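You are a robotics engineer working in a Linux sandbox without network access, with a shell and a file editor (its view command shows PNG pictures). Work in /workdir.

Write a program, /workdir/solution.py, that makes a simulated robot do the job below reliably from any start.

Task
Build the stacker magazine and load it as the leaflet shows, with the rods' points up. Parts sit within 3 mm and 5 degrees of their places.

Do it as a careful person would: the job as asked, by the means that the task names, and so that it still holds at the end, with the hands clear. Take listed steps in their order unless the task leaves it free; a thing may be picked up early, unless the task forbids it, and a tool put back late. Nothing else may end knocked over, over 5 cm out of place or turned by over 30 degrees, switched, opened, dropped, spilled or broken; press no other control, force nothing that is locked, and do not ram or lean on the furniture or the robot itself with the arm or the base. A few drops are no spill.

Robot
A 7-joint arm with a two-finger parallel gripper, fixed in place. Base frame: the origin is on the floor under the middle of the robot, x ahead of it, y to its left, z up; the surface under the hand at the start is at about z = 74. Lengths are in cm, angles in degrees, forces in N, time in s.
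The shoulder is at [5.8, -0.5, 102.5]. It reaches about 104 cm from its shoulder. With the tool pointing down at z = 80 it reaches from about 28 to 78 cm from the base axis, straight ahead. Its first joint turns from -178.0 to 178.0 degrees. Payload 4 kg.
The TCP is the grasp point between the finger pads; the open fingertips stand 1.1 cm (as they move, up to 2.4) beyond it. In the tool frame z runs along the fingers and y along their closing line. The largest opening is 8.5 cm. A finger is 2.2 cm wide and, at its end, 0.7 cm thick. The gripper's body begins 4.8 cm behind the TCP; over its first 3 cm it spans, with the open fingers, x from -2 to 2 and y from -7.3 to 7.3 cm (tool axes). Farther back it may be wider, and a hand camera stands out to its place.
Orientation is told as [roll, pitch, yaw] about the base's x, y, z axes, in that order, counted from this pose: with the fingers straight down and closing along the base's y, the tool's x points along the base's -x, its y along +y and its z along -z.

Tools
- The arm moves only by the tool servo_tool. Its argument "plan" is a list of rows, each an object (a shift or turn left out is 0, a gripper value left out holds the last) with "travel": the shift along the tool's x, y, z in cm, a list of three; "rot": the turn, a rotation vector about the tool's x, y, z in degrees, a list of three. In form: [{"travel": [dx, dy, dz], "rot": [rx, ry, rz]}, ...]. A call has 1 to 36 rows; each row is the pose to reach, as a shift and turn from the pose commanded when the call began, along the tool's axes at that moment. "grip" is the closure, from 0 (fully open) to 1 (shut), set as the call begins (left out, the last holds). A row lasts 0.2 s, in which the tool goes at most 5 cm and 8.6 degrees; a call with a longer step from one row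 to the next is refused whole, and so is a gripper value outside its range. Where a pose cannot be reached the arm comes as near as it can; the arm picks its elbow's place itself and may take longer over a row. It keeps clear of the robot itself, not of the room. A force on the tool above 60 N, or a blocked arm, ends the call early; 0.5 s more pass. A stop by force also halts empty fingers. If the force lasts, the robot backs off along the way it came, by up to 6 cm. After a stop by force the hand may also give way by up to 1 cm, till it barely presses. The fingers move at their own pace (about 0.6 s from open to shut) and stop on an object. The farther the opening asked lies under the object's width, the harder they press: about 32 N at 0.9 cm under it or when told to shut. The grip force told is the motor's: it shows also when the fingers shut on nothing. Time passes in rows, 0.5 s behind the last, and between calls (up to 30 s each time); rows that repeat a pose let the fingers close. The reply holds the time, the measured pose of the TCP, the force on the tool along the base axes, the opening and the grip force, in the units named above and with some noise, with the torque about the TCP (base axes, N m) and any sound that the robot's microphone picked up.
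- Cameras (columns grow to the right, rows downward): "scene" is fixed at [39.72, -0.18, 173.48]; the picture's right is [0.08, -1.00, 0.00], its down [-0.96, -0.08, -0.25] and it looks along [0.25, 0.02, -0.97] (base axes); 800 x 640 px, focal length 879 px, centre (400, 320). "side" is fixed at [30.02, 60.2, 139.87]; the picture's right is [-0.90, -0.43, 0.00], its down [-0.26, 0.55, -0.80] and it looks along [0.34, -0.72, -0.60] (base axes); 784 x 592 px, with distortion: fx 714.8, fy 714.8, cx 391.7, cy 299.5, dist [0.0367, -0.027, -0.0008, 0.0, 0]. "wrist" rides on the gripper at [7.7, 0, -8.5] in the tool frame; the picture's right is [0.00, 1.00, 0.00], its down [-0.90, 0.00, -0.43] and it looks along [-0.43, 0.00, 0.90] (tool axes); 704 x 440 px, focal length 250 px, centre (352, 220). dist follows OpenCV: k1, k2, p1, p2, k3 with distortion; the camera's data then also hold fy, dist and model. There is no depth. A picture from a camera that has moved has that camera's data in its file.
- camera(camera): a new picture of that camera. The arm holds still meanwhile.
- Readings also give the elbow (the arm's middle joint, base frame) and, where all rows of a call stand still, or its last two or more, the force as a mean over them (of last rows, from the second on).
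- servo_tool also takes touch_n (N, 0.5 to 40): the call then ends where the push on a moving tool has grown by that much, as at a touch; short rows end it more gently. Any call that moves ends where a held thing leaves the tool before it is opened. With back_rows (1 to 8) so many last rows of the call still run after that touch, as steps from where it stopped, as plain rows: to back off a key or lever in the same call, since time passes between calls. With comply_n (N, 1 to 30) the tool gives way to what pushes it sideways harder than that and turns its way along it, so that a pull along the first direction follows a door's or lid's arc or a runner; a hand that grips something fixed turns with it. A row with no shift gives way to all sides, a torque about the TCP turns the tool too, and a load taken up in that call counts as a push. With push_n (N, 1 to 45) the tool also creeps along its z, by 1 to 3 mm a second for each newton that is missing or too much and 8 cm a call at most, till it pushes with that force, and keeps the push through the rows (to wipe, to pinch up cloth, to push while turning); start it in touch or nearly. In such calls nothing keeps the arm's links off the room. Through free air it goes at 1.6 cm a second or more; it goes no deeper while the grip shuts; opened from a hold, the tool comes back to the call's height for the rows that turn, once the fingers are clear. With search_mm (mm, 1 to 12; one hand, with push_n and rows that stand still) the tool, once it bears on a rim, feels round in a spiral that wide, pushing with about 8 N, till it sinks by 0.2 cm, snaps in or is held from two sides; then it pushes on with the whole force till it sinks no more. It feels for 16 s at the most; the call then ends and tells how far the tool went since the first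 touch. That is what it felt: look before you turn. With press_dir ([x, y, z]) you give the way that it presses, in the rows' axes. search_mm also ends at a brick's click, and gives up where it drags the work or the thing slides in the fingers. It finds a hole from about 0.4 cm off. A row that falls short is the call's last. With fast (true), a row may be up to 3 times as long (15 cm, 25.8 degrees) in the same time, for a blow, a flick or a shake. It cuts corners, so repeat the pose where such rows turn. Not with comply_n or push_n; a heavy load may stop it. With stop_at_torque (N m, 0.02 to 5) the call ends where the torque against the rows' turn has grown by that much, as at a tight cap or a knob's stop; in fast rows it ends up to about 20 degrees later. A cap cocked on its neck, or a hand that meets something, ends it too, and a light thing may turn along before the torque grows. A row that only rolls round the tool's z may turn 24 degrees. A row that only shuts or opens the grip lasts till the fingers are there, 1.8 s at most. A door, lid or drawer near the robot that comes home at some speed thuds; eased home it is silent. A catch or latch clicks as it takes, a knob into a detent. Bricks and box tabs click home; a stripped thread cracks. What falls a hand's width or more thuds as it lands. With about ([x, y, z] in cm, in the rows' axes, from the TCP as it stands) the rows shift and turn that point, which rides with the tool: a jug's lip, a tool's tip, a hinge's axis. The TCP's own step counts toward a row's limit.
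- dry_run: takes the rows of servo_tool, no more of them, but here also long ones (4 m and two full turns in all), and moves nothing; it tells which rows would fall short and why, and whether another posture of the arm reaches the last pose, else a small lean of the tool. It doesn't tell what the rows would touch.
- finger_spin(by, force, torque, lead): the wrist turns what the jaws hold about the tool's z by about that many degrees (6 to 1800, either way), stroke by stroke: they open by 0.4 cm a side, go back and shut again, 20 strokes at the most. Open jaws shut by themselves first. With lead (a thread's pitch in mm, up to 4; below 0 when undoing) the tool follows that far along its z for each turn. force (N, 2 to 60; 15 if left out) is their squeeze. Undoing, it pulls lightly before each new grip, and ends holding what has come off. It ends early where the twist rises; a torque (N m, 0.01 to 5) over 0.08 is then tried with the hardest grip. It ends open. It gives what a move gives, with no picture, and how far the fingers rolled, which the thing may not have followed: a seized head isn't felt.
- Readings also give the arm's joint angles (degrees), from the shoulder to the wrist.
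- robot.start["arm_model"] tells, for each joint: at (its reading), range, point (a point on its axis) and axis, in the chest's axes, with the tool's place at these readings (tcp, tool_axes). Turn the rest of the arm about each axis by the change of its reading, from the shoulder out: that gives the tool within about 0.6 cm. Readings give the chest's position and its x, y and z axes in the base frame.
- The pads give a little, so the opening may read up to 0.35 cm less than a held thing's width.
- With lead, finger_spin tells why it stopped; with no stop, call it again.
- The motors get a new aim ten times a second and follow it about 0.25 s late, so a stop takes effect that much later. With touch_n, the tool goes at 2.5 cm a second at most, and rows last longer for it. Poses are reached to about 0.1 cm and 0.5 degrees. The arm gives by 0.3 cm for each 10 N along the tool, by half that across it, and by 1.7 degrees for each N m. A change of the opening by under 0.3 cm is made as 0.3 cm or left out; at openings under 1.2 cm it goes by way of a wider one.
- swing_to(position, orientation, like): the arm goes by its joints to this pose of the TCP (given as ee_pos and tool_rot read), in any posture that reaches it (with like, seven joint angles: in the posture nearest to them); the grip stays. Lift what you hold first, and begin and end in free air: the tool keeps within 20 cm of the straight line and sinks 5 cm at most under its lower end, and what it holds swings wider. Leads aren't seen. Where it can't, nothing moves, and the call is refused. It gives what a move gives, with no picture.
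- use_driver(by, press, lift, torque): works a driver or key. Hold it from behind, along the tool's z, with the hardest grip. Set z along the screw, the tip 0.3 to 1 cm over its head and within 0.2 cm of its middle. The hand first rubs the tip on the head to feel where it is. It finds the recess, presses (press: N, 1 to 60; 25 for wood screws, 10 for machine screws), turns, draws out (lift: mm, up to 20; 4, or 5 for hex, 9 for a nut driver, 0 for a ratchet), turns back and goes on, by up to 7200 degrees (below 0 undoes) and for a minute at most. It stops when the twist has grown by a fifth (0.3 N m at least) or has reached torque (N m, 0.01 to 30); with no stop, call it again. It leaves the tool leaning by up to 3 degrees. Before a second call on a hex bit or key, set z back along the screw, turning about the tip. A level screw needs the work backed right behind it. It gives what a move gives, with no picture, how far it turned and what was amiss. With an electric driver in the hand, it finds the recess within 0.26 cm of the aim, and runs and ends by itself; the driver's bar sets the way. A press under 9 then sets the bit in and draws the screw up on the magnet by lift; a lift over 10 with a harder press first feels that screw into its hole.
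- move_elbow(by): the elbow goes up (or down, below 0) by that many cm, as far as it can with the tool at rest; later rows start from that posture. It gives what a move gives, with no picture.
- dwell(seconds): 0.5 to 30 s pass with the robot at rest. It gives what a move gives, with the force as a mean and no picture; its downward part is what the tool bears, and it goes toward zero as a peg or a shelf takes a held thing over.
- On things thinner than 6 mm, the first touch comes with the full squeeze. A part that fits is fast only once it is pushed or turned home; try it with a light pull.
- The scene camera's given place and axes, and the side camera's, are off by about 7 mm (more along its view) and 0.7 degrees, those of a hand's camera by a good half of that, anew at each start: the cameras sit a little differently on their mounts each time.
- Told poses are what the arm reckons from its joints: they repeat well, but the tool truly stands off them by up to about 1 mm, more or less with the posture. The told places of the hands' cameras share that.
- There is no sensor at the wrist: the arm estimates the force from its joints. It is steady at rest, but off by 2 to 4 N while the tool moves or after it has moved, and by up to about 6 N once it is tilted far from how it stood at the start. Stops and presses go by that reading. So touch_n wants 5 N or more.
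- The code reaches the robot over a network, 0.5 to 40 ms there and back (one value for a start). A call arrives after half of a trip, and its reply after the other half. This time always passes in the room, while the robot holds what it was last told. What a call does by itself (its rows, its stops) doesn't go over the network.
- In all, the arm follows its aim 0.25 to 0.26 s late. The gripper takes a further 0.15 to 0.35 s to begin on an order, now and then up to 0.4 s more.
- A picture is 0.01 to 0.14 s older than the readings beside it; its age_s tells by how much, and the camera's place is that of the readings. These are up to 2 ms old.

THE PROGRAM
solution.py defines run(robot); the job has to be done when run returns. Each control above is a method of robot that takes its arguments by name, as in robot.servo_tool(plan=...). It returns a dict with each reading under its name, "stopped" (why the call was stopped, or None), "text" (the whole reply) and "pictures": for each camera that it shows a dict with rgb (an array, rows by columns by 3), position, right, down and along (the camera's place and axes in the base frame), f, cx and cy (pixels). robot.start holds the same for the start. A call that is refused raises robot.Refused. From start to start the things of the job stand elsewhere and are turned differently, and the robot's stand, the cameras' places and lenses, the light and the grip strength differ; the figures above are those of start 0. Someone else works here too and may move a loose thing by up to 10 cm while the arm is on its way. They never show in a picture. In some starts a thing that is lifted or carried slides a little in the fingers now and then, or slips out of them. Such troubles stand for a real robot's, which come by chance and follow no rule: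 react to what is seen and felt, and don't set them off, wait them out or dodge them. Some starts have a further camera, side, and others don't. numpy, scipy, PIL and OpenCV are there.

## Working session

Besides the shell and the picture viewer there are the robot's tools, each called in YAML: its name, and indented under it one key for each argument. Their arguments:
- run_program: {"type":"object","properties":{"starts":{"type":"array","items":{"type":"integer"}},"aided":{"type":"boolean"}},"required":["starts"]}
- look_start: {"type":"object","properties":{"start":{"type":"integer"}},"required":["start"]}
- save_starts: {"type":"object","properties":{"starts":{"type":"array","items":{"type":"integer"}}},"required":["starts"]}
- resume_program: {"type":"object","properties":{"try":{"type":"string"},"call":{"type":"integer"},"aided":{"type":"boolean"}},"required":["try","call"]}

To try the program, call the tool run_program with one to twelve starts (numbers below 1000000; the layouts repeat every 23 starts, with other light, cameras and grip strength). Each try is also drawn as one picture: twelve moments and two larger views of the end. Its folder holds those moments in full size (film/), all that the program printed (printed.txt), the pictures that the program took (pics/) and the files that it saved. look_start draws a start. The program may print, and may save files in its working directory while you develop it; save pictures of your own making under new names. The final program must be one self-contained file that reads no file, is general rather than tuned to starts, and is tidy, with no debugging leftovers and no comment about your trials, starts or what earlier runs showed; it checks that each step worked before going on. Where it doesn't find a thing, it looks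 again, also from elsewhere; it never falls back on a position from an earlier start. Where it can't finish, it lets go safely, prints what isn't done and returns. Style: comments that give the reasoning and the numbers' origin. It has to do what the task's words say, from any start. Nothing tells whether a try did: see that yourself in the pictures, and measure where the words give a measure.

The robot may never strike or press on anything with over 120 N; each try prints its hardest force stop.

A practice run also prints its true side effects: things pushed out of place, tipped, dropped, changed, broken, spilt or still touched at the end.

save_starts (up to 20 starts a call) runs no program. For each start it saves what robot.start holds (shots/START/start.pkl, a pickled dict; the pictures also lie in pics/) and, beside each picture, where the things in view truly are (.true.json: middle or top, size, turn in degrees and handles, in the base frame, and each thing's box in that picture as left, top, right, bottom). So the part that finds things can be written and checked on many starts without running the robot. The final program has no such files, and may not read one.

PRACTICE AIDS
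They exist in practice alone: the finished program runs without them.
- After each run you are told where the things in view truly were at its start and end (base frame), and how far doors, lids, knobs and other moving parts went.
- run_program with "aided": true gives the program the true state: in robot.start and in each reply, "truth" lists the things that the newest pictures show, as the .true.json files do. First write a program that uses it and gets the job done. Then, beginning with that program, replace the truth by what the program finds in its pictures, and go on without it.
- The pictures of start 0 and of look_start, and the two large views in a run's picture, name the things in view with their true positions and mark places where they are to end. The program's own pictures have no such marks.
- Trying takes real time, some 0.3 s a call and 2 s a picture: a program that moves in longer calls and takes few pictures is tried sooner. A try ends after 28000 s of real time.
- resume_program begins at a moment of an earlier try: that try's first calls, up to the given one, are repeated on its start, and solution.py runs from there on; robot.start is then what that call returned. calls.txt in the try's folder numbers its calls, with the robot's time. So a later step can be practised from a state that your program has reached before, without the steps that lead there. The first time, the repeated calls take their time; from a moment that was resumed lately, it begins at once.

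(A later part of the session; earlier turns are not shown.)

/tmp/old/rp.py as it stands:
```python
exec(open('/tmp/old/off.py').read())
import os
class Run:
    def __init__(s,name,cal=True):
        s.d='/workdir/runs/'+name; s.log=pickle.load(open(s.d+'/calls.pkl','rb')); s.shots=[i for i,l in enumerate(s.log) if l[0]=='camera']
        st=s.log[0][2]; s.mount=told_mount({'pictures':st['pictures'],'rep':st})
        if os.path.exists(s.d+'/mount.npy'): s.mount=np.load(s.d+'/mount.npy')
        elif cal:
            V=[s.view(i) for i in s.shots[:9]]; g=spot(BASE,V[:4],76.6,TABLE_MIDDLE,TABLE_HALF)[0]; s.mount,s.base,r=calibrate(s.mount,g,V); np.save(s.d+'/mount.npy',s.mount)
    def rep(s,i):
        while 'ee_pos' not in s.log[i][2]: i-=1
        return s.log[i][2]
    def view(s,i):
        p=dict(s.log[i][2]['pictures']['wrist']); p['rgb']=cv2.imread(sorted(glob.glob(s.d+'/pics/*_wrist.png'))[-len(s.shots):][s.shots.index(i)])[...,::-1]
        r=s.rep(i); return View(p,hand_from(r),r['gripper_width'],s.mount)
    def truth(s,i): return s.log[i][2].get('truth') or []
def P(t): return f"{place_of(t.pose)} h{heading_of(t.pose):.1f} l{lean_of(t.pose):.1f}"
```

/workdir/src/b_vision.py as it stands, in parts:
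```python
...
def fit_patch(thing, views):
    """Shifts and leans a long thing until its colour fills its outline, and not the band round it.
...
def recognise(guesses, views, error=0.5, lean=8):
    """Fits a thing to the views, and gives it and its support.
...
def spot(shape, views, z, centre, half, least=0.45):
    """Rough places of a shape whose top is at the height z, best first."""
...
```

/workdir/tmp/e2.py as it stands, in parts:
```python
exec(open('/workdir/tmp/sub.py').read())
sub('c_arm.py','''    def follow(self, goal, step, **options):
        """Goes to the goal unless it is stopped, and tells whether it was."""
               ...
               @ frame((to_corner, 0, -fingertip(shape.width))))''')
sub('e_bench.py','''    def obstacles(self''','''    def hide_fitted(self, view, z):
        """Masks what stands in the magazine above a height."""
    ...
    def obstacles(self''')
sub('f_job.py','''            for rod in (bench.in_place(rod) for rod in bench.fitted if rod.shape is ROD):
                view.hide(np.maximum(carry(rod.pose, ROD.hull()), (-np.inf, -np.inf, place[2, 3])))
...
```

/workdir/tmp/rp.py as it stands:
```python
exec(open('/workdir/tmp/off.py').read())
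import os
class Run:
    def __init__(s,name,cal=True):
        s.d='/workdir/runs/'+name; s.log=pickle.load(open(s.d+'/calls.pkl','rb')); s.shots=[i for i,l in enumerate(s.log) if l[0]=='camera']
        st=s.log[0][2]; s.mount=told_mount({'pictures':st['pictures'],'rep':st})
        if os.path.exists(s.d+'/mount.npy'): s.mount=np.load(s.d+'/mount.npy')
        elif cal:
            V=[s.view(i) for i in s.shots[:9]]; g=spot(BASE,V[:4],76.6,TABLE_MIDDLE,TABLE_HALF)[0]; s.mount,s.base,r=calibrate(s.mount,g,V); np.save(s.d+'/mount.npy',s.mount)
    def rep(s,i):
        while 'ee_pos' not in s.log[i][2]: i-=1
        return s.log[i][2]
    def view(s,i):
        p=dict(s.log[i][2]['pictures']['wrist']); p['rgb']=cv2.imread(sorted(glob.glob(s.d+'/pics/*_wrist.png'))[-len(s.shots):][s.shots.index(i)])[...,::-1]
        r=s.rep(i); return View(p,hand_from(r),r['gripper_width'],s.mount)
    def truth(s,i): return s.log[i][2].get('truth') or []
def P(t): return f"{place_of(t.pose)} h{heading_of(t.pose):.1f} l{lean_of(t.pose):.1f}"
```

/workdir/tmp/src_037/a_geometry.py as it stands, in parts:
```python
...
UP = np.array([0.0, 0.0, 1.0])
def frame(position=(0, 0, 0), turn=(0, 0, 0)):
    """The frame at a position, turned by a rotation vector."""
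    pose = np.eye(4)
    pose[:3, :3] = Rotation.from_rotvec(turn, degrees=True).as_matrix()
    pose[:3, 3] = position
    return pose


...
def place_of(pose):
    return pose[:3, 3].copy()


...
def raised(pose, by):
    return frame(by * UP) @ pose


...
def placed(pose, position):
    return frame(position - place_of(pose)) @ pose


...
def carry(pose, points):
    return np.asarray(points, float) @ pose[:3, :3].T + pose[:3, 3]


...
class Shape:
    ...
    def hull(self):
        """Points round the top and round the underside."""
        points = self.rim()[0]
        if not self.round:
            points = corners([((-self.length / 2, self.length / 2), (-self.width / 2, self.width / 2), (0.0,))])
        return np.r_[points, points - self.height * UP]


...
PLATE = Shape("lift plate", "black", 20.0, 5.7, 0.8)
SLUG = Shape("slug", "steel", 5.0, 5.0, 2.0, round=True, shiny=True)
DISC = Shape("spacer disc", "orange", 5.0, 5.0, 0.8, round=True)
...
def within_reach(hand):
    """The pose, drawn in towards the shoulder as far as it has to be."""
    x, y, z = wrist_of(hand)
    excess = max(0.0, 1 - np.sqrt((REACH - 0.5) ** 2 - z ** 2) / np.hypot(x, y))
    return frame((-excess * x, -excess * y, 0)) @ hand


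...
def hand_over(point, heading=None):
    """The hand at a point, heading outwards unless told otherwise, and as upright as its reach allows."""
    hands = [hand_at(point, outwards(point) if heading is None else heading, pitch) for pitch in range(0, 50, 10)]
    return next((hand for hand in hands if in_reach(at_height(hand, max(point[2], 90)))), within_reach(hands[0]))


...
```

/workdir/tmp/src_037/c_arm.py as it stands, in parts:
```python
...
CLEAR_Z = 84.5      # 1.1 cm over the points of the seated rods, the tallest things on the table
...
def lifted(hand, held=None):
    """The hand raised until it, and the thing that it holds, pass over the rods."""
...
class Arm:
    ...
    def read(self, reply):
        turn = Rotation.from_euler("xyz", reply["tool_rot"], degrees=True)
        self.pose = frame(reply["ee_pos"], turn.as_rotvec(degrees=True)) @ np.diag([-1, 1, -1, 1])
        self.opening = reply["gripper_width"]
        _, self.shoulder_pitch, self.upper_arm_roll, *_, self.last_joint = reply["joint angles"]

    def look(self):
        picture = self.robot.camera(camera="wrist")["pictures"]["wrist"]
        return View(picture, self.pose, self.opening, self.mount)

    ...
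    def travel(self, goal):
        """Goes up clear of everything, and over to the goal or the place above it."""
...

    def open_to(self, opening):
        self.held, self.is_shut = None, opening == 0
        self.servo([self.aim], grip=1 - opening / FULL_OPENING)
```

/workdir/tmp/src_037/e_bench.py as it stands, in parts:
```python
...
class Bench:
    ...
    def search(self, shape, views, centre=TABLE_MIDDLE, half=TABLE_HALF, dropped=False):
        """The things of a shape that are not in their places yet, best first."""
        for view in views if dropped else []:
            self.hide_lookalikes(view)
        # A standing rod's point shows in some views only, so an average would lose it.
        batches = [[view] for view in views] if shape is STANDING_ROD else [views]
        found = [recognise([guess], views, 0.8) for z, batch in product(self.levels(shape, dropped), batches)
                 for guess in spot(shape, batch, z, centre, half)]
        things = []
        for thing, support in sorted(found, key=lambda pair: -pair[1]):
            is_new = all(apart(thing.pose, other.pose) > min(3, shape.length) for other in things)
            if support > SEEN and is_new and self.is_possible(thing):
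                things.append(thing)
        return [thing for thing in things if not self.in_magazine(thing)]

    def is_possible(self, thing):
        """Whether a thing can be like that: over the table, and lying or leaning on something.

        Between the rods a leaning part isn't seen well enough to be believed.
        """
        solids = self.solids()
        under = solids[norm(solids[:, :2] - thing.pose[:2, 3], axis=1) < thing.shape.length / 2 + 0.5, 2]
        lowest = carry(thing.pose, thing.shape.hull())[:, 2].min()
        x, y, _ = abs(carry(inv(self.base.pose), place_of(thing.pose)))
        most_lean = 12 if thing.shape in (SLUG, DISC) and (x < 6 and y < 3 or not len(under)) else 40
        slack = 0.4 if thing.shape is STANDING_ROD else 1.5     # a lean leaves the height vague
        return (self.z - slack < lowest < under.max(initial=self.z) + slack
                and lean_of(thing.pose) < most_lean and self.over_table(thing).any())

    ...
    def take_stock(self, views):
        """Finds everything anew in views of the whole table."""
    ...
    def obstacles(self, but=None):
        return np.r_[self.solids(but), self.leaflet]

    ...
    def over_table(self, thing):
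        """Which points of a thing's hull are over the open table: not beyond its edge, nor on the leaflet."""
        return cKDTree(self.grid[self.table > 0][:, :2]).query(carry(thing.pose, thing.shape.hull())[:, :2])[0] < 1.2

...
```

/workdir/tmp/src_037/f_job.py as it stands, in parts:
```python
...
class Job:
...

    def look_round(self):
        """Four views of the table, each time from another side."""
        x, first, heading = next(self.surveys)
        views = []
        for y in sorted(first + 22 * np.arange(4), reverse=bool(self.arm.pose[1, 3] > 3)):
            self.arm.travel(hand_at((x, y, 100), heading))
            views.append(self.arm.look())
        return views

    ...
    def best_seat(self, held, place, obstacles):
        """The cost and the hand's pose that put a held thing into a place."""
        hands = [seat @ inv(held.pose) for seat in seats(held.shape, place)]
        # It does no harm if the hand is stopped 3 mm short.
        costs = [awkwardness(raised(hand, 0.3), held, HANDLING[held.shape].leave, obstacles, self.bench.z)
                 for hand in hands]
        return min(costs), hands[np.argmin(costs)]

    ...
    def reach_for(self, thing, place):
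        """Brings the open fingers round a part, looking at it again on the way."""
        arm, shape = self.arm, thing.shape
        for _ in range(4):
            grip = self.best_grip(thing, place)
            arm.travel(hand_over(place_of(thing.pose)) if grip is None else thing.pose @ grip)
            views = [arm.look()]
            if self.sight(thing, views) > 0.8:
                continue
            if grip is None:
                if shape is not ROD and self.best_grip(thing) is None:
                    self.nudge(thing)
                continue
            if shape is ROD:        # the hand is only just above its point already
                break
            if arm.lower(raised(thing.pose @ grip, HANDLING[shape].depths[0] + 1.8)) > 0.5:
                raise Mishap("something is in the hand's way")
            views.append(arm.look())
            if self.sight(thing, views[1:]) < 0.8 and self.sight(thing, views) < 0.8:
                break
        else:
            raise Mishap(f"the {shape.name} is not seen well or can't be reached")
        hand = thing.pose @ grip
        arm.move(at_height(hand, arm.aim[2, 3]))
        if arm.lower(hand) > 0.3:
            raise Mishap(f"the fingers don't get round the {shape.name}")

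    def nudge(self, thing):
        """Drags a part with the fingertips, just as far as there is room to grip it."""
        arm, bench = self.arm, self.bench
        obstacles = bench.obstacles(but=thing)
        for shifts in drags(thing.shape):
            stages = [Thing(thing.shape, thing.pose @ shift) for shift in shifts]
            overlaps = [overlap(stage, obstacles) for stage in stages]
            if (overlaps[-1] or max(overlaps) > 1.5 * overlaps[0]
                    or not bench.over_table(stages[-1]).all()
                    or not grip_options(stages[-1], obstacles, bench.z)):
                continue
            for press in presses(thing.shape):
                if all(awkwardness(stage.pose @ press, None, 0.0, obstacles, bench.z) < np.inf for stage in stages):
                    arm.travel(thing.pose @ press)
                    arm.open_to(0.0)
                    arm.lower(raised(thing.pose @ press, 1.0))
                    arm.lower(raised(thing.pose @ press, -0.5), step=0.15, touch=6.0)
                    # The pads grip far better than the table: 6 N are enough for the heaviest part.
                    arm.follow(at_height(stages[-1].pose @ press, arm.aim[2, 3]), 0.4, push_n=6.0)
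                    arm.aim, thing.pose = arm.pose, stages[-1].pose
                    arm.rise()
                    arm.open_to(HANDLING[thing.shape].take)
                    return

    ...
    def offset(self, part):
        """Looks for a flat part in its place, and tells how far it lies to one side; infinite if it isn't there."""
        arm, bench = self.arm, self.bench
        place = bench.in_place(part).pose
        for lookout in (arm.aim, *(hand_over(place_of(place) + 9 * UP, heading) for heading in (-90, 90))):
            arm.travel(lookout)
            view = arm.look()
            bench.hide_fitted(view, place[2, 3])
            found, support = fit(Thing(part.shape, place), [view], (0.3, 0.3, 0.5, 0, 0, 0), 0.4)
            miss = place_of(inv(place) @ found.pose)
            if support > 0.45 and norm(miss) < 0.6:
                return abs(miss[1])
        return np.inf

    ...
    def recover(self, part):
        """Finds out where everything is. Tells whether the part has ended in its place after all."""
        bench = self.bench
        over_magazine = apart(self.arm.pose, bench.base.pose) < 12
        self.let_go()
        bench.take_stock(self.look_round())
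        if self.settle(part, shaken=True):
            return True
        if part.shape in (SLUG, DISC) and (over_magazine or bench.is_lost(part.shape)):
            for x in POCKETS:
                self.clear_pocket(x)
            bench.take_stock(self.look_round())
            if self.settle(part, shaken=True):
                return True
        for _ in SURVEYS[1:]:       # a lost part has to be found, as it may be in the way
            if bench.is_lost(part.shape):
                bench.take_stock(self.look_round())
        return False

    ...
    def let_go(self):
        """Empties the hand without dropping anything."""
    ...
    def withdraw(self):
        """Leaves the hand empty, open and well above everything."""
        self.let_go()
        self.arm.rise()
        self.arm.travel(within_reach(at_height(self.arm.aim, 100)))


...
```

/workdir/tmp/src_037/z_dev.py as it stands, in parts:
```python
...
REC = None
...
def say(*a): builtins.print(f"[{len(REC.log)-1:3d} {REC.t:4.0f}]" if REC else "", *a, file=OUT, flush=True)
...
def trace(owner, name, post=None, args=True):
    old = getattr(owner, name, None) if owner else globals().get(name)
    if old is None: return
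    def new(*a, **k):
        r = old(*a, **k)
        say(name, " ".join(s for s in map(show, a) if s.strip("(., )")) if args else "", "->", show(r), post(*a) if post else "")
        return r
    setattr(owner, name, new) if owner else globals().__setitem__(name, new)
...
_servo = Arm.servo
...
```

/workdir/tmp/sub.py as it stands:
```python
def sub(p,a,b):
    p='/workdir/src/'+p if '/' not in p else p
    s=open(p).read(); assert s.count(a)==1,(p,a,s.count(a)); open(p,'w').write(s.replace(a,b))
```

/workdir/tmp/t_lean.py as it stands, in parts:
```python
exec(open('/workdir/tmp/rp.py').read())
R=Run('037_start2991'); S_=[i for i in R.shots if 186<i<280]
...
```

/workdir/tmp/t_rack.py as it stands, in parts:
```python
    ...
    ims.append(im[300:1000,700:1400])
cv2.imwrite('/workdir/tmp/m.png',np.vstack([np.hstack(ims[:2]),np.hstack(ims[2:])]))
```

```bash
cd /workdir; python - <<'E'
exec(open('/workdir/tmp/sub.py').read())
sub('e_bench.py','''                 for guess in spot(shape, batch, z, centre, half)]
        things = []
''','''                 for guess in spot(shape, batch, z, centre, half)]
        if dropped and shape is PLATE:      # leaning on the rods, it has its middle about 5.5 cm up
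            found += [recognise([fit_patch(guess, views)], views, 0.8)
                      for guess in spot(shape, views, self.z + 5.5, centre, half, least=0.15)
                      if self.over_table(guess).any()]
        things = []
''')
sub('e_bench.py','''        most_lean = 12 if thing.shape in (SLUG, DISC) and (x < 6 and y < 3 or not len(under)) else 40
''','''        most_lean = 55 if thing.shape is PLATE else 40
        if thing.shape in (SLUG, DISC) and (x < 6 and y < 3 or not len(under)):
            most_lean = 12
''')
sub('c_arm.py','''    def open_to(self, opening):
''','''    def approach(self, goal, thing):
        """Like travel, but it also passes over a thing that leans up higher than the rods."""
        excess = carry(thing.pose, thing.shape.hull())[:, 2].max() + 1.1 - CLEAR_Z
        for hand in (self.aim, goal) if excess > 0.3 else ():
            self.travel(within_reach(raised(lifted(hand), excess)))
        self.travel(goal)

    def open_to(self, opening):
''')
sub('f_job.py','''            arm.travel(hand_over(place_of(thing.pose)) if grip is None else thing.pose @ grip)
''','''            arm.approach(hand_over(place_of(thing.pose)) if grip is None else thing.pose @ grip, thing)
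''')
sub('f_job.py','''                    arm.travel(thing.pose @ press)
''','''                    arm.approach(thing.pose @ press, thing)
''')
sub('f_job.py','''        for lookout in (arm.aim, *(hand_over(place_of(place) + 9 * UP, heading) for heading in (-90, 90))):
''','''        above = place_of(place) + (19 if part.shape is PLATE else 9) * UP       # a plate may lean up from the rods
        for lookout in (arm.aim, hand_over(above, -90), hand_over(above, 90)):
''')
sub('f_job.py','''        self.let_go()
        bench.take_stock(self.look_round())
''','''        self.withdraw()
        bench.take_stock(self.look_round())
''')
E
cat > tmp/exp_plate.py <<'E'

# drops the plate near the magazine, up to three times
_put = Job.put
LEFT = [3]
def plate_state(tag):
    say(tag, [(t["name"][-5:], t["centre"], t["yaw"], t["tilt"]) for t in REC.truth if t["name"][-5:] == "plate" or t["name"][-3:] == "rod" and t["tilt"] > 3])
def put(job, part):
    arm, bench = job.arm, job.bench
    if part.shape is PLATE and LEFT[0]:
        LEFT[0] -= 1
        h = arm.held
        cost, hand = job.best_seat(h, bench.base.pose @ part.pose, bench.obstacles())
        if cost < np.inf:
            hand = placed(frame(turn=RNG.choice((0, 0, 1)) * RNG.uniform(-40, 40) * UP + RNG.uniform(-8, 8) * UP) @ hand, place_of(hand) + (RNG.uniform(-8, 4), RNG.uniform(-10, 10), 0))
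            arm.travel(within_reach(lifted(hand, h)))
            say("INJ", h.shape.name, carry(inv(bench.base.pose), place_of(arm.aim @ h.pose)))
            arm.held = None; _servo(arm, [arm.aim] * 4, grip=1 - (h.shape.width + 1) / 8.5); _servo(arm, [raised(arm.aim, 1)] * 3)
            arm.look(); plate_state("STATE")
            arm.held = h; arm.opening = 0; _servo(arm, [arm.aim], grip=1 - 4.5 / 8.5)
    return _put(job, part)
Job.put = put
trace(Job, "look_round", lambda j: plate_state("NOW") or "", args=False)
LAST_STEP = 7
E
sh tmp/mkexp.sh tmp/exp_plate.py
```

```text
1745 solution.py
```

run_program:
  starts: [2991,2995,2004,3006,3011,3010]
  aided: true

```text
start 2991: the program ran to its end; ended at 919 s after 490 calls; force stops 0; side effects: none; picture: runs/038_start2991/film.png
truly, at the start (base frame, cm): guide rod middle [59.0, 36.0, 78.9], turned -101.0 degrees; guide rod middle [58.1, 31.5, 78.9], turned -101.0 degrees; guide rod middle [57.2, 27.0, 78.9], turned -101.0 degrees; guide rod middle [63.7, 35.1, 78.9], turned -101.0 degrees; guide rod middle [62.8, 30.6, 78.9], turned -101.0 degrees; guide rod middle [61.9, 26.1, 78.9], turned -101.0 degrees; lift plate middle [72.2, 2.9, 74.4], turned -78.0 degrees; sawn slug middle [42.4, -13.8, 75.0], turned -49.0 degrees; sawn slug middle [41.6, -25.6, 75.0], turned 93.0 degrees; spacer disc middle [60.9, -18.7, 75.6], turned -101.0 degrees; sawn slug middle [51.5, -15.3, 75.0], turned 45.0 degrees; sawn slug middle [72.8, -18.6, 75.0], turned 24.0 degrees; spacer disc middle [59.3, -27.0, 75.6], turned -101.0 degrees; plate rest middle [47.5, 5.0, 74.6], turned -90.0 degrees; magazine base middle [59.5, 5.0, 75.3], turned -90.0 degrees; pad rest middle [60.1, -22.8,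 74.6], turned -101.0 degrees
truly, at the end (base frame, cm): guide rod middle [57.7, 10.2, 79.1], turned -116.0 degrees; guide rod middle [61.3, 5.0, 79.1], turned -90.0 degrees; guide rod middle [61.3, 10.2, 79.1], turned -113.0 degrees; guide rod middle [57.7, -0.2, 79.1], turned -135.0 degrees; guide rod middle [57.7, 5.0, 79.1], turned -150.0 degrees; guide rod middle [61.3, -0.2, 79.1], turned 165.0 degrees; lift plate middle [49.2, 6.9, 75.1], turned 91.0 degrees; sawn slug middle [42.4, -13.8, 75.0], turned -49.0 degrees; sawn slug middle [41.6, -25.6, 75.0], turned 93.0 degrees; spacer disc middle [60.9, -18.7, 75.6], turned -101.0 degrees; sawn slug middle [51.5, -15.3, 75.0], turned 45.0 degrees; sawn slug middle [72.8, -18.6, 75.0], turned 24.0 degrees; spacer disc middle [59.3, -27.0, 75.6], turned -101.0 degrees; plate rest middle [44.6, 7.1, 74.6], turned -85.0 degrees; magazine base middle [59.5, 5.0, 75.3], turned -90.0 degrees; rod block middle [60.4, 31.0, 75.5], turned -101.0 degrees
[162] the lift plate slipped out of the fingers; looking again
[201] the lift plate is not where it was; looking again
[237] the lift plate is not where it was; looking again
[273] the lift plate is not where it was; looking again
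[309] the lift plate is not where it was; looking again
[345] the lift plate is not where it was; looking again
[381] the lift plate is not where it was; looking again
[417] the lift plate is not where it was; looking again
[453] the lift plate is not where it was; looking again
[489] the lift plate is not where it was; looking again
[489] Stopped: a lift plate could not be fitted. Not fitted: lift plate.

start 2995: the program ran to its end; ended at 498 s after 273 calls; force stops 0; side effects: none; picture: runs/038_start2995/film.png
truly, at the start (base frame, cm): guide rod middle [48.1, 39.6, 78.9], turned -98.0 degrees; guide rod middle [47.5, 35.0, 78.9], turned -98.0 degrees; guide rod middle [46.9, 30.5, 78.9], turned -98.0 degrees; guide rod middle [52.9, 38.9, 78.9], turned -98.0 degrees; guide rod middle [52.2, 34.4, 78.9], turned -98.0 degrees; guide rod middle [51.6, 29.8, 78.9], turned -98.0 degrees; lift plate middle [46.0, 10.7, 75.6], turned -79.0 degrees; sawn slug middle [46.4, -7.3, 75.0], turned -175.0 degrees; sawn slug middle [52.5, -31.2, 75.0], turned 10.0 degrees; spacer disc middle [65.5, -11.3, 75.6], turned -94.0 degrees; sawn slug middle [56.3, -8.7, 75.0], turned -163.0 degrees; sawn slug middle [49.4, -19.3, 75.0], turned 62.0 degrees; spacer disc middle [65.0, -19.6, 75.6], turned -94.0 degrees; pad rest middle [65.2, -15.4, 74.6], turned -94.0 degrees; magazine base middle [59.5, 10.0, 75.3], turned -90.0 degrees; leaflet middle [86.2, 8.4, 87.3], turned -71.0 degrees
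truly, at the end (base frame, cm): guide rod middle [57.7, 10.0, 79.1], turned -134.0 degrees; guide rod middle [61.3, 10.0, 79.1], turned -90.0 degrees; guide rod middle [61.3, 15.2, 79.1], turned -120.0 degrees; guide rod middle [57.7, 4.8, 79.1], turned -135.0 degrees; guide rod middle [57.7, 15.2, 79.1], turned -135.0 degrees; guide rod middle [61.3, 4.8, 79.1], turned -105.0 degrees; lift plate middle [59.5, 10.0, 77.0], turned 90.0 degrees; sawn slug middle [46.4, -7.3, 75.0], turned -175.0 degrees; sawn slug middle [52.5, -31.2, 75.0], turned 10.0 degrees; spacer disc middle [65.5, -11.3, 75.6], turned -94.0 degrees; sawn slug middle [56.3, -8.7, 75.0], turned -163.0 degrees; sawn slug middle [49.4, -19.3, 75.0], turned 62.0 degrees; spacer disc middle [65.0, -19.6, 75.6], turned -94.0 degrees; magazine base middle [59.5, 10.0, 75.3], turned -90.0 degrees; plate rest middle [46.0, 10.7, 74.6], turned -79.0 degrees; leaflet middle [86.5, 8.4, 87.3], turned -72.0 degrees
[159] the lift plate slipped out of the fingers; looking again
[203] the lift plate slipped out of the fingers; looking again
[236] the lift plate slipped out of the fingers; looking again
[272] The magazine is built and loaded.

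start 2004: the program ran to its end; ended at 953 s after 471 calls; force stops 0; side effects: none; picture: runs/038_start2004/film.png
truly, at the start (base frame, cm): guide rod middle [56.9, 29.2, 78.9], turned -77.0 degrees; guide rod middle [57.9, 24.7, 78.9], turned -77.0 degrees; guide rod middle [59.0, 20.2, 78.9], turned -77.0 degrees; guide rod middle [61.6, 30.3, 78.9], turned -77.0 degrees; guide rod middle [62.6, 25.8, 78.9], turned -77.0 degrees; guide rod middle [63.7, 21.3, 78.9], turned -77.0 degrees; lift plate middle [63.9, 4.5, 75.6], turned -96.0 degrees; sawn slug middle [53.2, 10.5, 75.0], turned -81.0 degrees; sawn slug middle [65.5, -12.8, 75.0], turned -8.0 degrees; spacer disc middle [77.5, -12.9, 75.6], turned -110.0 degrees; sawn slug middle [87.1, -20.6, 75.0], turned 134.0 degrees; sawn slug middle [65.2, -25.5, 75.0], turned 105.0 degrees; spacer disc middle [74.7, -20.7, 75.6], turned -110.0 degrees; magazine base middle [74.5, 5.0, 75.3], turned -90.0 degrees; pad rest middle [76.1, -16.8, 74.6], turned -110.0 degrees; rod block middle [60.3, 25.2, 75.5], turned -77.0 degrees
truly, at the end (base frame, cm): guide rod middle [76.3, -0.2, 79.1], turned -75.0 degrees; guide rod middle [76.3, 5.0, 79.1], turned -105.0 degrees; guide rod middle [76.4, 10.2, 79.1], turned -121.0 degrees; guide rod middle [72.7, -0.2, 79.1], turned -103.0 degrees; guide rod middle [72.7, 5.0, 79.1], turned -149.0 degrees; guide rod middle [72.7, 10.2, 79.1], turned -135.0 degrees; lift plate middle [75.3, 10.9, 79.5], turned -91.0 degrees; sawn slug middle [53.2, 10.5, 75.0], turned -81.0 degrees; sawn slug middle [65.5, -12.8, 75.0], turned -8.0 degrees; spacer disc middle [77.5, -12.9, 75.6], turned -110.0 degrees; sawn slug middle [87.1, -20.6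, 75.0], turned 134.0 degrees; sawn slug middle [65.2, -25.5, 75.0], turned 105.0 degrees; spacer disc middle [74.7, -20.7, 75.6], turned -110.0 degrees; rod block middle [60.3, 25.2, 75.5], turned -77.0 degrees
[162] the lift plate slipped out of the fingers; looking again
[196] the lift plate slipped out of the fingers; looking again
[229] the lift plate slipped out of the fingers; looking again
[264] no lift plate is in sight; looking again
[300] the lift plate is not where it was; looking again
[338] the lift plate is not where it was; looking again
[371] no lift plate is in sight; looking again
[404] no lift plate is in sight; looking again
[437] no lift plate is in sight; looking again
[470] no lift plate is in sight; looking again
[470] Stopped: a lift plate could not be fitted. Not fitted: lift plate.

start 3006: the program ran to its end; ended at 467 s after 266 calls; force stops 0; side effects: none; picture: runs/038_start3006/film.png
truly, at the start (base frame, cm): guide rod middle [63.7, 34.6, 78.9], turned -95.0 degrees; guide rod middle [63.3, 30.0, 78.9], turned -95.0 degrees; guide rod middle [62.9, 25.4, 78.9], turned -95.0 degrees; guide rod middle [68.5, 34.2, 78.9], turned -95.0 degrees; guide rod middle [68.1, 29.6, 78.9], turned -95.0 degrees; guide rod middle [67.7, 25.0, 78.9], turned -95.0 degrees; lift plate middle [51.3, 31.3, 74.4], turned -87.0 degrees; sawn slug middle [82.9, -10.7, 75.0], turned 31.0 degrees; sawn slug middle [76.2, 12.3, 75.0], turned -2.0 degrees; spacer disc middle [71.1, -6.4, 75.6], turned -127.0 degrees; sawn slug middle [42.3, -7.8, 75.0], turned 70.0 degrees; sawn slug middle [54.0, -27.0, 75.0], turned -61.0 degrees; spacer disc middle [66.0, -13.1, 75.6], turned -127.0 degrees; pad rest middle [68.6,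 -9.8, 74.6], turned -127.0 degrees; plate rest middle [52.5, 10.0, 74.6], turned -90.0 degrees; magazine base middle [64.5, 10.0, 75.3], turned -90.0 degrees
truly, at the end (base frame, cm): guide rod middle [62.7, 15.2, 79.1], turned -105.0 degrees; guide rod middle [66.3, 10.0, 79.1], turned -90.0 degrees; guide rod middle [66.3, 15.2, 79.1], turned -120.0 degrees; guide rod middle [62.7, 4.8, 79.1], turned -104.0 degrees; guide rod middle [62.7, 10.0, 79.1], turned -120.0 degrees; guide rod middle [66.3, 4.8, 79.1], turned -105.0 degrees; lift plate middle [64.5, 10.1, 77.0], turned -90.0 degrees; sawn slug middle [82.9, -10.7, 75.0], turned 31.0 degrees; sawn slug middle [76.2, 12.3, 75.0], turned -2.0 degrees; spacer disc middle [71.1, -6.4, 75.6], turned -127.0 degrees; sawn slug middle [42.3, -7.8, 75.0], turned 70.0 degrees; sawn slug middle [54.0, -27.0, 75.0], turned -61.0 degrees; spacer disc middle [66.0, -13.1, 75.6], turned -127.0 degrees; magazine base middle [64.5, 10.0, 75.3], turned -90.0 degrees; plate rest middle [51.4, 10.0, 74.6], turned -98.0 degrees; rod block middle [65.7, 29.8, 75.5], turned -95.0 degrees
[159] the lift plate slipped out of the fingers; looking again
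[192] the lift plate slipped out of the fingers; looking again
[227] the lift plate slipped out of the fingers; looking again
[265] The magazine is built and loaded.

start 3011: the program ran to its end; ended at 584 s after 315 calls; force stops 0; side effects: none; picture: runs/038_start3011/film.png
truly, at the start (base frame, cm): guide rod middle [49.0, 25.7, 78.9], turned -93.0 degrees; guide rod middle [48.7, 21.1, 78.9], turned -93.0 degrees; guide rod middle [48.5, 16.5, 78.9], turned -93.0 degrees; guide rod middle [53.8, 25.5, 78.9], turned -93.0 degrees; guide rod middle [53.5, 20.9, 78.9], turned -93.0 degrees; guide rod middle [53.3, 16.3, 78.9], turned -93.0 degrees; lift plate middle [39.4, 7.3, 75.3], turned 76.0 degrees; sawn slug middle [51.9, -32.7, 75.0], turned 17.0 degrees; sawn slug middle [37.9, -16.5, 75.0], turned 78.0 degrees; spacer disc middle [59.9, -16.0, 75.6], turned -85.0 degrees; sawn slug middle [38.9, -28.4, 75.0], turned -118.0 degrees; sawn slug middle [67.9, -24.2, 75.0], turned -82.0 degrees; spacer disc middle [60.7, -24.3, 75.6], turned -85.0 degrees; rod block middle [51.1, 21.0, 75.5], turned -93.0 degrees
truly, at the end (base frame, cm): guide rod middle [52.7, 5.2, 79.1], turned -122.0 degrees; guide rod middle [56.3, 0.0, 79.1], turned -89.0 degrees; guide rod middle [56.3, 5.2, 79.1], turned -129.0 degrees; guide rod middle [52.7, -5.2, 79.1], turned -122.0 degrees; guide rod middle [52.7, 0.0, 79.1], turned -149.0 degrees; guide rod middle [56.3, -5.2, 79.1], turned 165.0 degrees; lift plate middle [54.5, 0.1, 77.0], turned -90.0 degrees; sawn slug middle [51.9, -32.7, 75.0], turned 17.0 degrees; sawn slug middle [37.9, -16.5, 75.0], turned 78.0 degrees; spacer disc middle [59.9, -16.0, 75.6], turned -85.0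 degrees; sawn slug middle [38.9, -28.4, 75.0], turned -118.0 degrees; sawn slug middle [67.9, -24.2, 75.0], turned -82.0 degrees; spacer disc middle [60.7, -24.3, 75.6], turned -85.0 degrees; magazine base middle [54.5, 0.0, 75.3], turned -90.0 degrees; plate rest middle [39.4, -0.1, 74.6], turned -90.0 degrees; rod block middle [51.1, 21.0, 75.5], turned -93.0 degrees
[161] the lift plate slipped out of the fingers; looking again
[189] the lift plate is not seen well or can't be reached; looking again
[228] the lift plate is not seen well or can't be reached; looking again
[276] the lift plate slipped out of the fingers; looking again
[314] The magazine is built and loaded.

start 3010: the program ran to its end; ended at 900 s after 493 calls; force stops 0; side effects: none; picture: runs/038_start3010/film.png
truly, at the start (base frame, cm): guide rod middle [61.8, 28.7, 78.9], turned -91.0 degrees; guide rod middle [61.7, 24.1, 78.9], turned -91.0 degrees; guide rod middle [61.6, 19.5, 78.9], turned -91.0 degrees; guide rod middle [66.6, 28.7, 78.9], turned -91.0 degrees; guide rod middle [66.5, 24.1, 78.9], turned -91.0 degrees; guide rod middle [66.4, 19.5, 78.9], turned -91.0 degrees; lift plate middle [50.5, 15.5, 75.1], turned 110.0 degrees; sawn slug middle [62.2, -26.1, 75.0], turned -109.0 degrees; sawn slug middle [54.9, -35.1, 75.0], turned -110.0 degrees; spacer disc middle [69.8, -22.7, 75.6], turned -82.0 degrees; sawn slug middle [77.4, -8.3, 75.0], turned 138.0 degrees; sawn slug middle [80.9, -17.2, 75.0], turned 58.0 degrees; spacer disc middle [71.0, -31.1, 75.6], turned -82.0 degrees; plate rest middle [52.5, 0.0, 74.6], turned -90.0 degrees; magazine base middle [64.5, 0.0, 75.3], turned -90.0 degrees; pad rest middle [70.4, -26.9, 74.6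], turned -82.0 degrees
truly, at the end (base frame, cm): guide rod middle [66.3, -5.2, 79.1], turned -175.0 degrees; guide rod middle [66.3, 0.0, 79.1], turned -180.0 degrees; guide rod middle [66.3, 5.2, 79.1], turned -136.0 degrees; guide rod middle [62.7, -5.2, 79.1], turned -121.0 degrees; guide rod middle [62.7, 0.0, 79.1], turned -148.0 degrees; guide rod middle [62.7, 5.2, 79.1], turned -150.0 degrees; lift plate middle [74.5, 10.1, 74.4], turned 88.0 degrees; sawn slug middle [62.2, -26.1, 75.0], turned -109.0 degrees; sawn slug middle [54.9, -35.1, 75.0], turned -110.0 degrees; spacer disc middle [69.8, -22.7, 75.6], turned -82.0 degrees; sawn slug middle [78.7, -8.6, 75.0], turned 143.0 degrees; sawn slug middle [80.9, -17.2, 75.0], turned 58.0 degrees; spacer disc middle [71.0, -31.1, 75.6], turned -82.0 degrees; magazine base middle [64.5, 0.0, 75.3], turned -90.0 degrees; rod block middle [64.1, 24.1, 75.5], turned -91.0 degrees; leaflet middle [97.3, 0.1, 87.3], turned -85.0 degrees
[160] the lift plate slipped out of the fingers; looking again
[196] the lift plate slipped out of the fingers; looking again
[230] the lift plate slipped out of the fingers; looking again
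[250] the lift plate is not where it was; looking again
[287] the lift plate is not where it was; looking again
[324] the lift plate is not where it was; looking again
[361] the lift plate is not where it was; looking again
[398] the lift plate is not where it was; looking again
[435] the lift plate is not where it was; looking again
[492] the lift plate is not seen well or can't be reached; looking again
[492] Stopped: a lift plate could not be fitted. Not fitted: lift plate.
```

```bash
cd /workdir; f() { awk -F'[][]' -v a=$2 -v b=$3 '$2+0>=a && $2+0<=b' runs/038_start$1/log.txt | grep -vE "offset|settle|look_round" | sed 's/lift plate/plate/g' | cut -c1-135; }; echo 2991; f 2991 155 240; echo 2004; f 2004 225 340;  echo 3010; f 3010 226 290; f 3010 440 492; python - <<'E'
import sys; sys.argv=['x']
exec(open('/workdir/tmp/rp.py').read())
ims=[]
for s,i in ((2991,201),(2004,300),(3010,287),(3010,492)):
    R=Run(f'038_start{s}'); j=[k for k in R.shots if k<=i][-1]; im=R.view(j).rgb[...,::-1].astype('u1').copy(); cv2.putText(im,f'{s} {j}',(5,25),0,0.8,(0,255,255),2); ims.append(im)
cv2.imwrite('/workdir/tmp/m.png',cv2.resize(np.vstack([np.hstack(ims[:2]),np.hstack(ims[2:])]),None,fx=.85,fy=.85,interpolation=cv2.INTER_AREA))
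E
```

```text
2991
[155  293] take  -> None w5.68
[158  300] INJ plate [-0.51 -3.79  8.82]
[161  303] STATE [('plate', [51.3, 4.6, 75.1], 90.0, 168)]
[162  304] PRINT the plate slipped out of the fingers; looking again
[172  315] NOW [('plate', [51.3, 4.6, 75.1], 90.0, 168)]
[172  315] take_stock  -> None 0 slots [0, 1, 0, 0]()
[189  351] NOW [('plate', [51.3, 4.6, 75.1], 90.0, 168)]
[189  351] take_stock  -> None 0 slots [0, 0, 0, 0]()
[189  351] choose  -> plate@[51.34  4.67 75.37]h-90l11.9 
[192  363] refresh plate@[51.33  4.71 75.37]h-90l11.9 -> True sup 0.80 TRUE [51.3, 4.6, 75.1] y90.0 t168
[199  393] nudge plate@[48.54  7.53 75.89]h-90l11.9 -> None 
[201  398] refresh plate@[48.54  7.53 75.89]h-90l11.9 -> False sup 0.56 TRUE [49.2, 6.9, 75.1] y91.0 t168
[201  398] PRINT the plate is not where it was; looking again
[210  409] NOW [('plate', [49.2, 6.9, 75.1], 91.0, 168)]
[210  409] take_stock  -> None 0 slots [0, 0, 0, 0]()
[225  431] NOW [('plate', [49.2, 6.9, 75.1], 91.0, 168)]
[225  431] take_stock  -> None 0 slots [0, 0, 0, 0]()
[234  447] NOW [('plate', [49.2, 6.9, 75.1], 91.0, 168)]
[234  447] take_stock  -> None 0 slots [0, 0, 0, 0]()
[234  447] choose  -> plate@[49.21  6.9  75.45]h-89l11.6 
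[237  458] refresh plate@[49.21  6.9  75.45]h-89l11.6 -> False sup 0.50 TRUE [49.2, 6.9, 75.1] y91.0 t168
[237  458] PRINT the plate is not where it was; looking again
2004
[225  406] INJ plate [-4.14 -1.4   8.71]
[228  409] STATE [('plate', [75.3, 10.9, 79.5], -91.0, 90)]
[229  410] PRINT the plate slipped out of the fingers; looking again
[240  425] NOW [('plate', [75.3, 10.9, 79.5], -91.0, 90)]
[240  425] take_stock  -> None 0 slots [0, 1, 0, 0]()
[255  456] NOW [('plate', [75.3, 10.9, 79.5], -91.0, 90)]
[255  456] take_stock  -> None 0 slots [0, 1, 0, 0]()
[264  479] NOW [('plate', [75.3, 10.9, 79.5], -91.0, 90)]
[264  479] take_stock  -> None 0 slots [0, 1, 0, 0]()
[264  479] PRINT no plate is in sight; looking again
[273  499] NOW [('plate', [75.3, 10.9, 79.5], -91.0, 90)]
[273  499] take_stock  -> None 0 slots [0, 1, 0, 0]()
[288  532] NOW [('plate', [75.3, 10.9, 79.5], -91.0, 90)]
[288  532] take_stock  -> None 0 slots [0, 1, 0, 0]()
[297  555] NOW [('plate', [75.3, 10.9, 79.5], -91.0, 90)]
[297  555] take_stock  -> None 0 slots [0, 0, 0, 0](plate@[76.43 11.53 78.41]h-69l25.3)
[297  555] choose  -> plate@[76.43 11.53 78.41]h-69l25.3 
[300  574] refresh plate@[76.43 11.53 78.41]h-69l25.3 -> False sup 0.28 TRUE [75.3, 10.9, 79.5] y-91.0 t90
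[300  574] PRINT the plate is not where it was; looking again
[309  585] NOW [('plate', [75.3, 10.9, 79.5], -91.0, 90)]
[309  585] take_stock  -> None 0 slots [0, 1, 0, 0]()
[324  616] NOW [('plate', [75.3, 10.9, 79.5], -91.0, 90)]
[324  616] take_stock  -> None 0 slots [0, 1, 0, 0]()
[333  639] NOW [('plate', [75.3, 10.9, 79.5], -91.0, 90)]
[333  639] take_stock  -> None 0 slots [0, 0, 0, 0](plate@[68.86  9.15 86.58]h-79l14.4)
[333  639] choose  -> plate@[68.86  9.15 86.58]h-79l14.4 
[338  658] refresh plate@[68.86  9.15 86.58]h-79l14.4 -> False sup 0.33 TRUE [75.3, 10.9, 79.5] y-91.0 t90
[338  658] PRINT the plate is not where it was; looking again
3010
[226  417] INJ plate [0.03 3.6  8.7 ]
[229  420] STATE [('plate', [72.2, -0.1, 75.4], 90.0, 21)]
[230  421] PRINT the plate slipped out of the fingers; looking again
[240  433] NOW [('plate', [72.2, -0.1, 75.4], 90.0, 21)]
[240  433] take_stock  -> None 0 slots [0, 0, 0, 0]()
[247  446] choose  -> plate@[72.4  -0.17 76.01]h-90l0.0 
[250  454] refresh plate@[72.4  -0.17 76.01]h-90l0.0 -> False sup 0.19 TRUE [72.2, -0.1, 75.4] y90.0 t21
[250  454] PRINT the plate is not where it was; looking again
[259  466] NOW [('plate', [72.2, -0.1, 75.4], 90.0, 21)]
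[259  466] take_stock  -> None 0 slots [0, 0, 0, 0]()
[276  495] NOW [('plate', [72.2, -0.1, 75.4], 90.0, 21)]
[276  495] take_stock  -> None 0 slots [0, 0, 0, 0]()
[284  507] NOW [('plate', [72.2, -0.1, 75.4], 90.0, 21)]
[284  507] take_stock  -> None 0 slots [0, 0, 0, 0]()
[284  507] choose  -> plate@[72.41 -0.17 76.01]h-90l0.0 
[287  520] refresh plate@[72.41 -0.17 76.01]h-90l0.0 -> False sup 0.16 TRUE [72.2, -0.1, 75.4] y90.0 t21
[287  520] PRINT the plate is not where it was; looking again
[444  786] NOW [('plate', [72.2, -0.1, 75.4], 90.0, 21)]
[444  786] take_stock  -> None 0 slots [0, 0, 0, 0]()
[461  815] NOW [('plate', [72.2, -0.1, 75.4], 90.0, 21)]
[461  815] take_stock  -> None 0 slots [0, 0, 0, 0]()
[469  826] NOW [('plate', [72.2, -0.1, 75.4], 90.0, 21)]
[469  826] take_stock  -> None 0 slots [0, 0, 0, 0]()
[469  826] choose  -> plate@[72.9  -0.   74.81]h-90l0.0 
[472  836] refresh plate@[72.07 -0.09 75.73]h-90l20.3 -> True sup 0.19 TRUE [72.2, -0.1, 75.4] y90.0 t21
[474  839] refresh plate@[72.06 -0.08 75.73]h-90l20.3 -> True sup 1.00 TRUE [72.2, -0.1, 75.4] y90.0 t21
[481  862] nudge plate@[74.72 -2.89 76.74]h-90l20.3 -> None 
[483  868] refresh plate@[73.77 -1.72 74.75]h-93l0.7 -> True sup 0.76 TRUE [73.7, -1.6, 74.4] y87.0 t0
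[485  874] refresh plate@[73.76 -1.66 74.81]h-93l0.0 -> True sup 0.57 TRUE [73.7, -1.6, 74.4] y87.0 t0
[492  898] nudge plate@[74.48 10.32 74.81]h-93l0.0 -> None 
[492  898] PRINT the plate is not seen well or can't be reached; looking again
[492  898] PRINT Stopped: a plate could not be fitted. Not fitted: plate.
```

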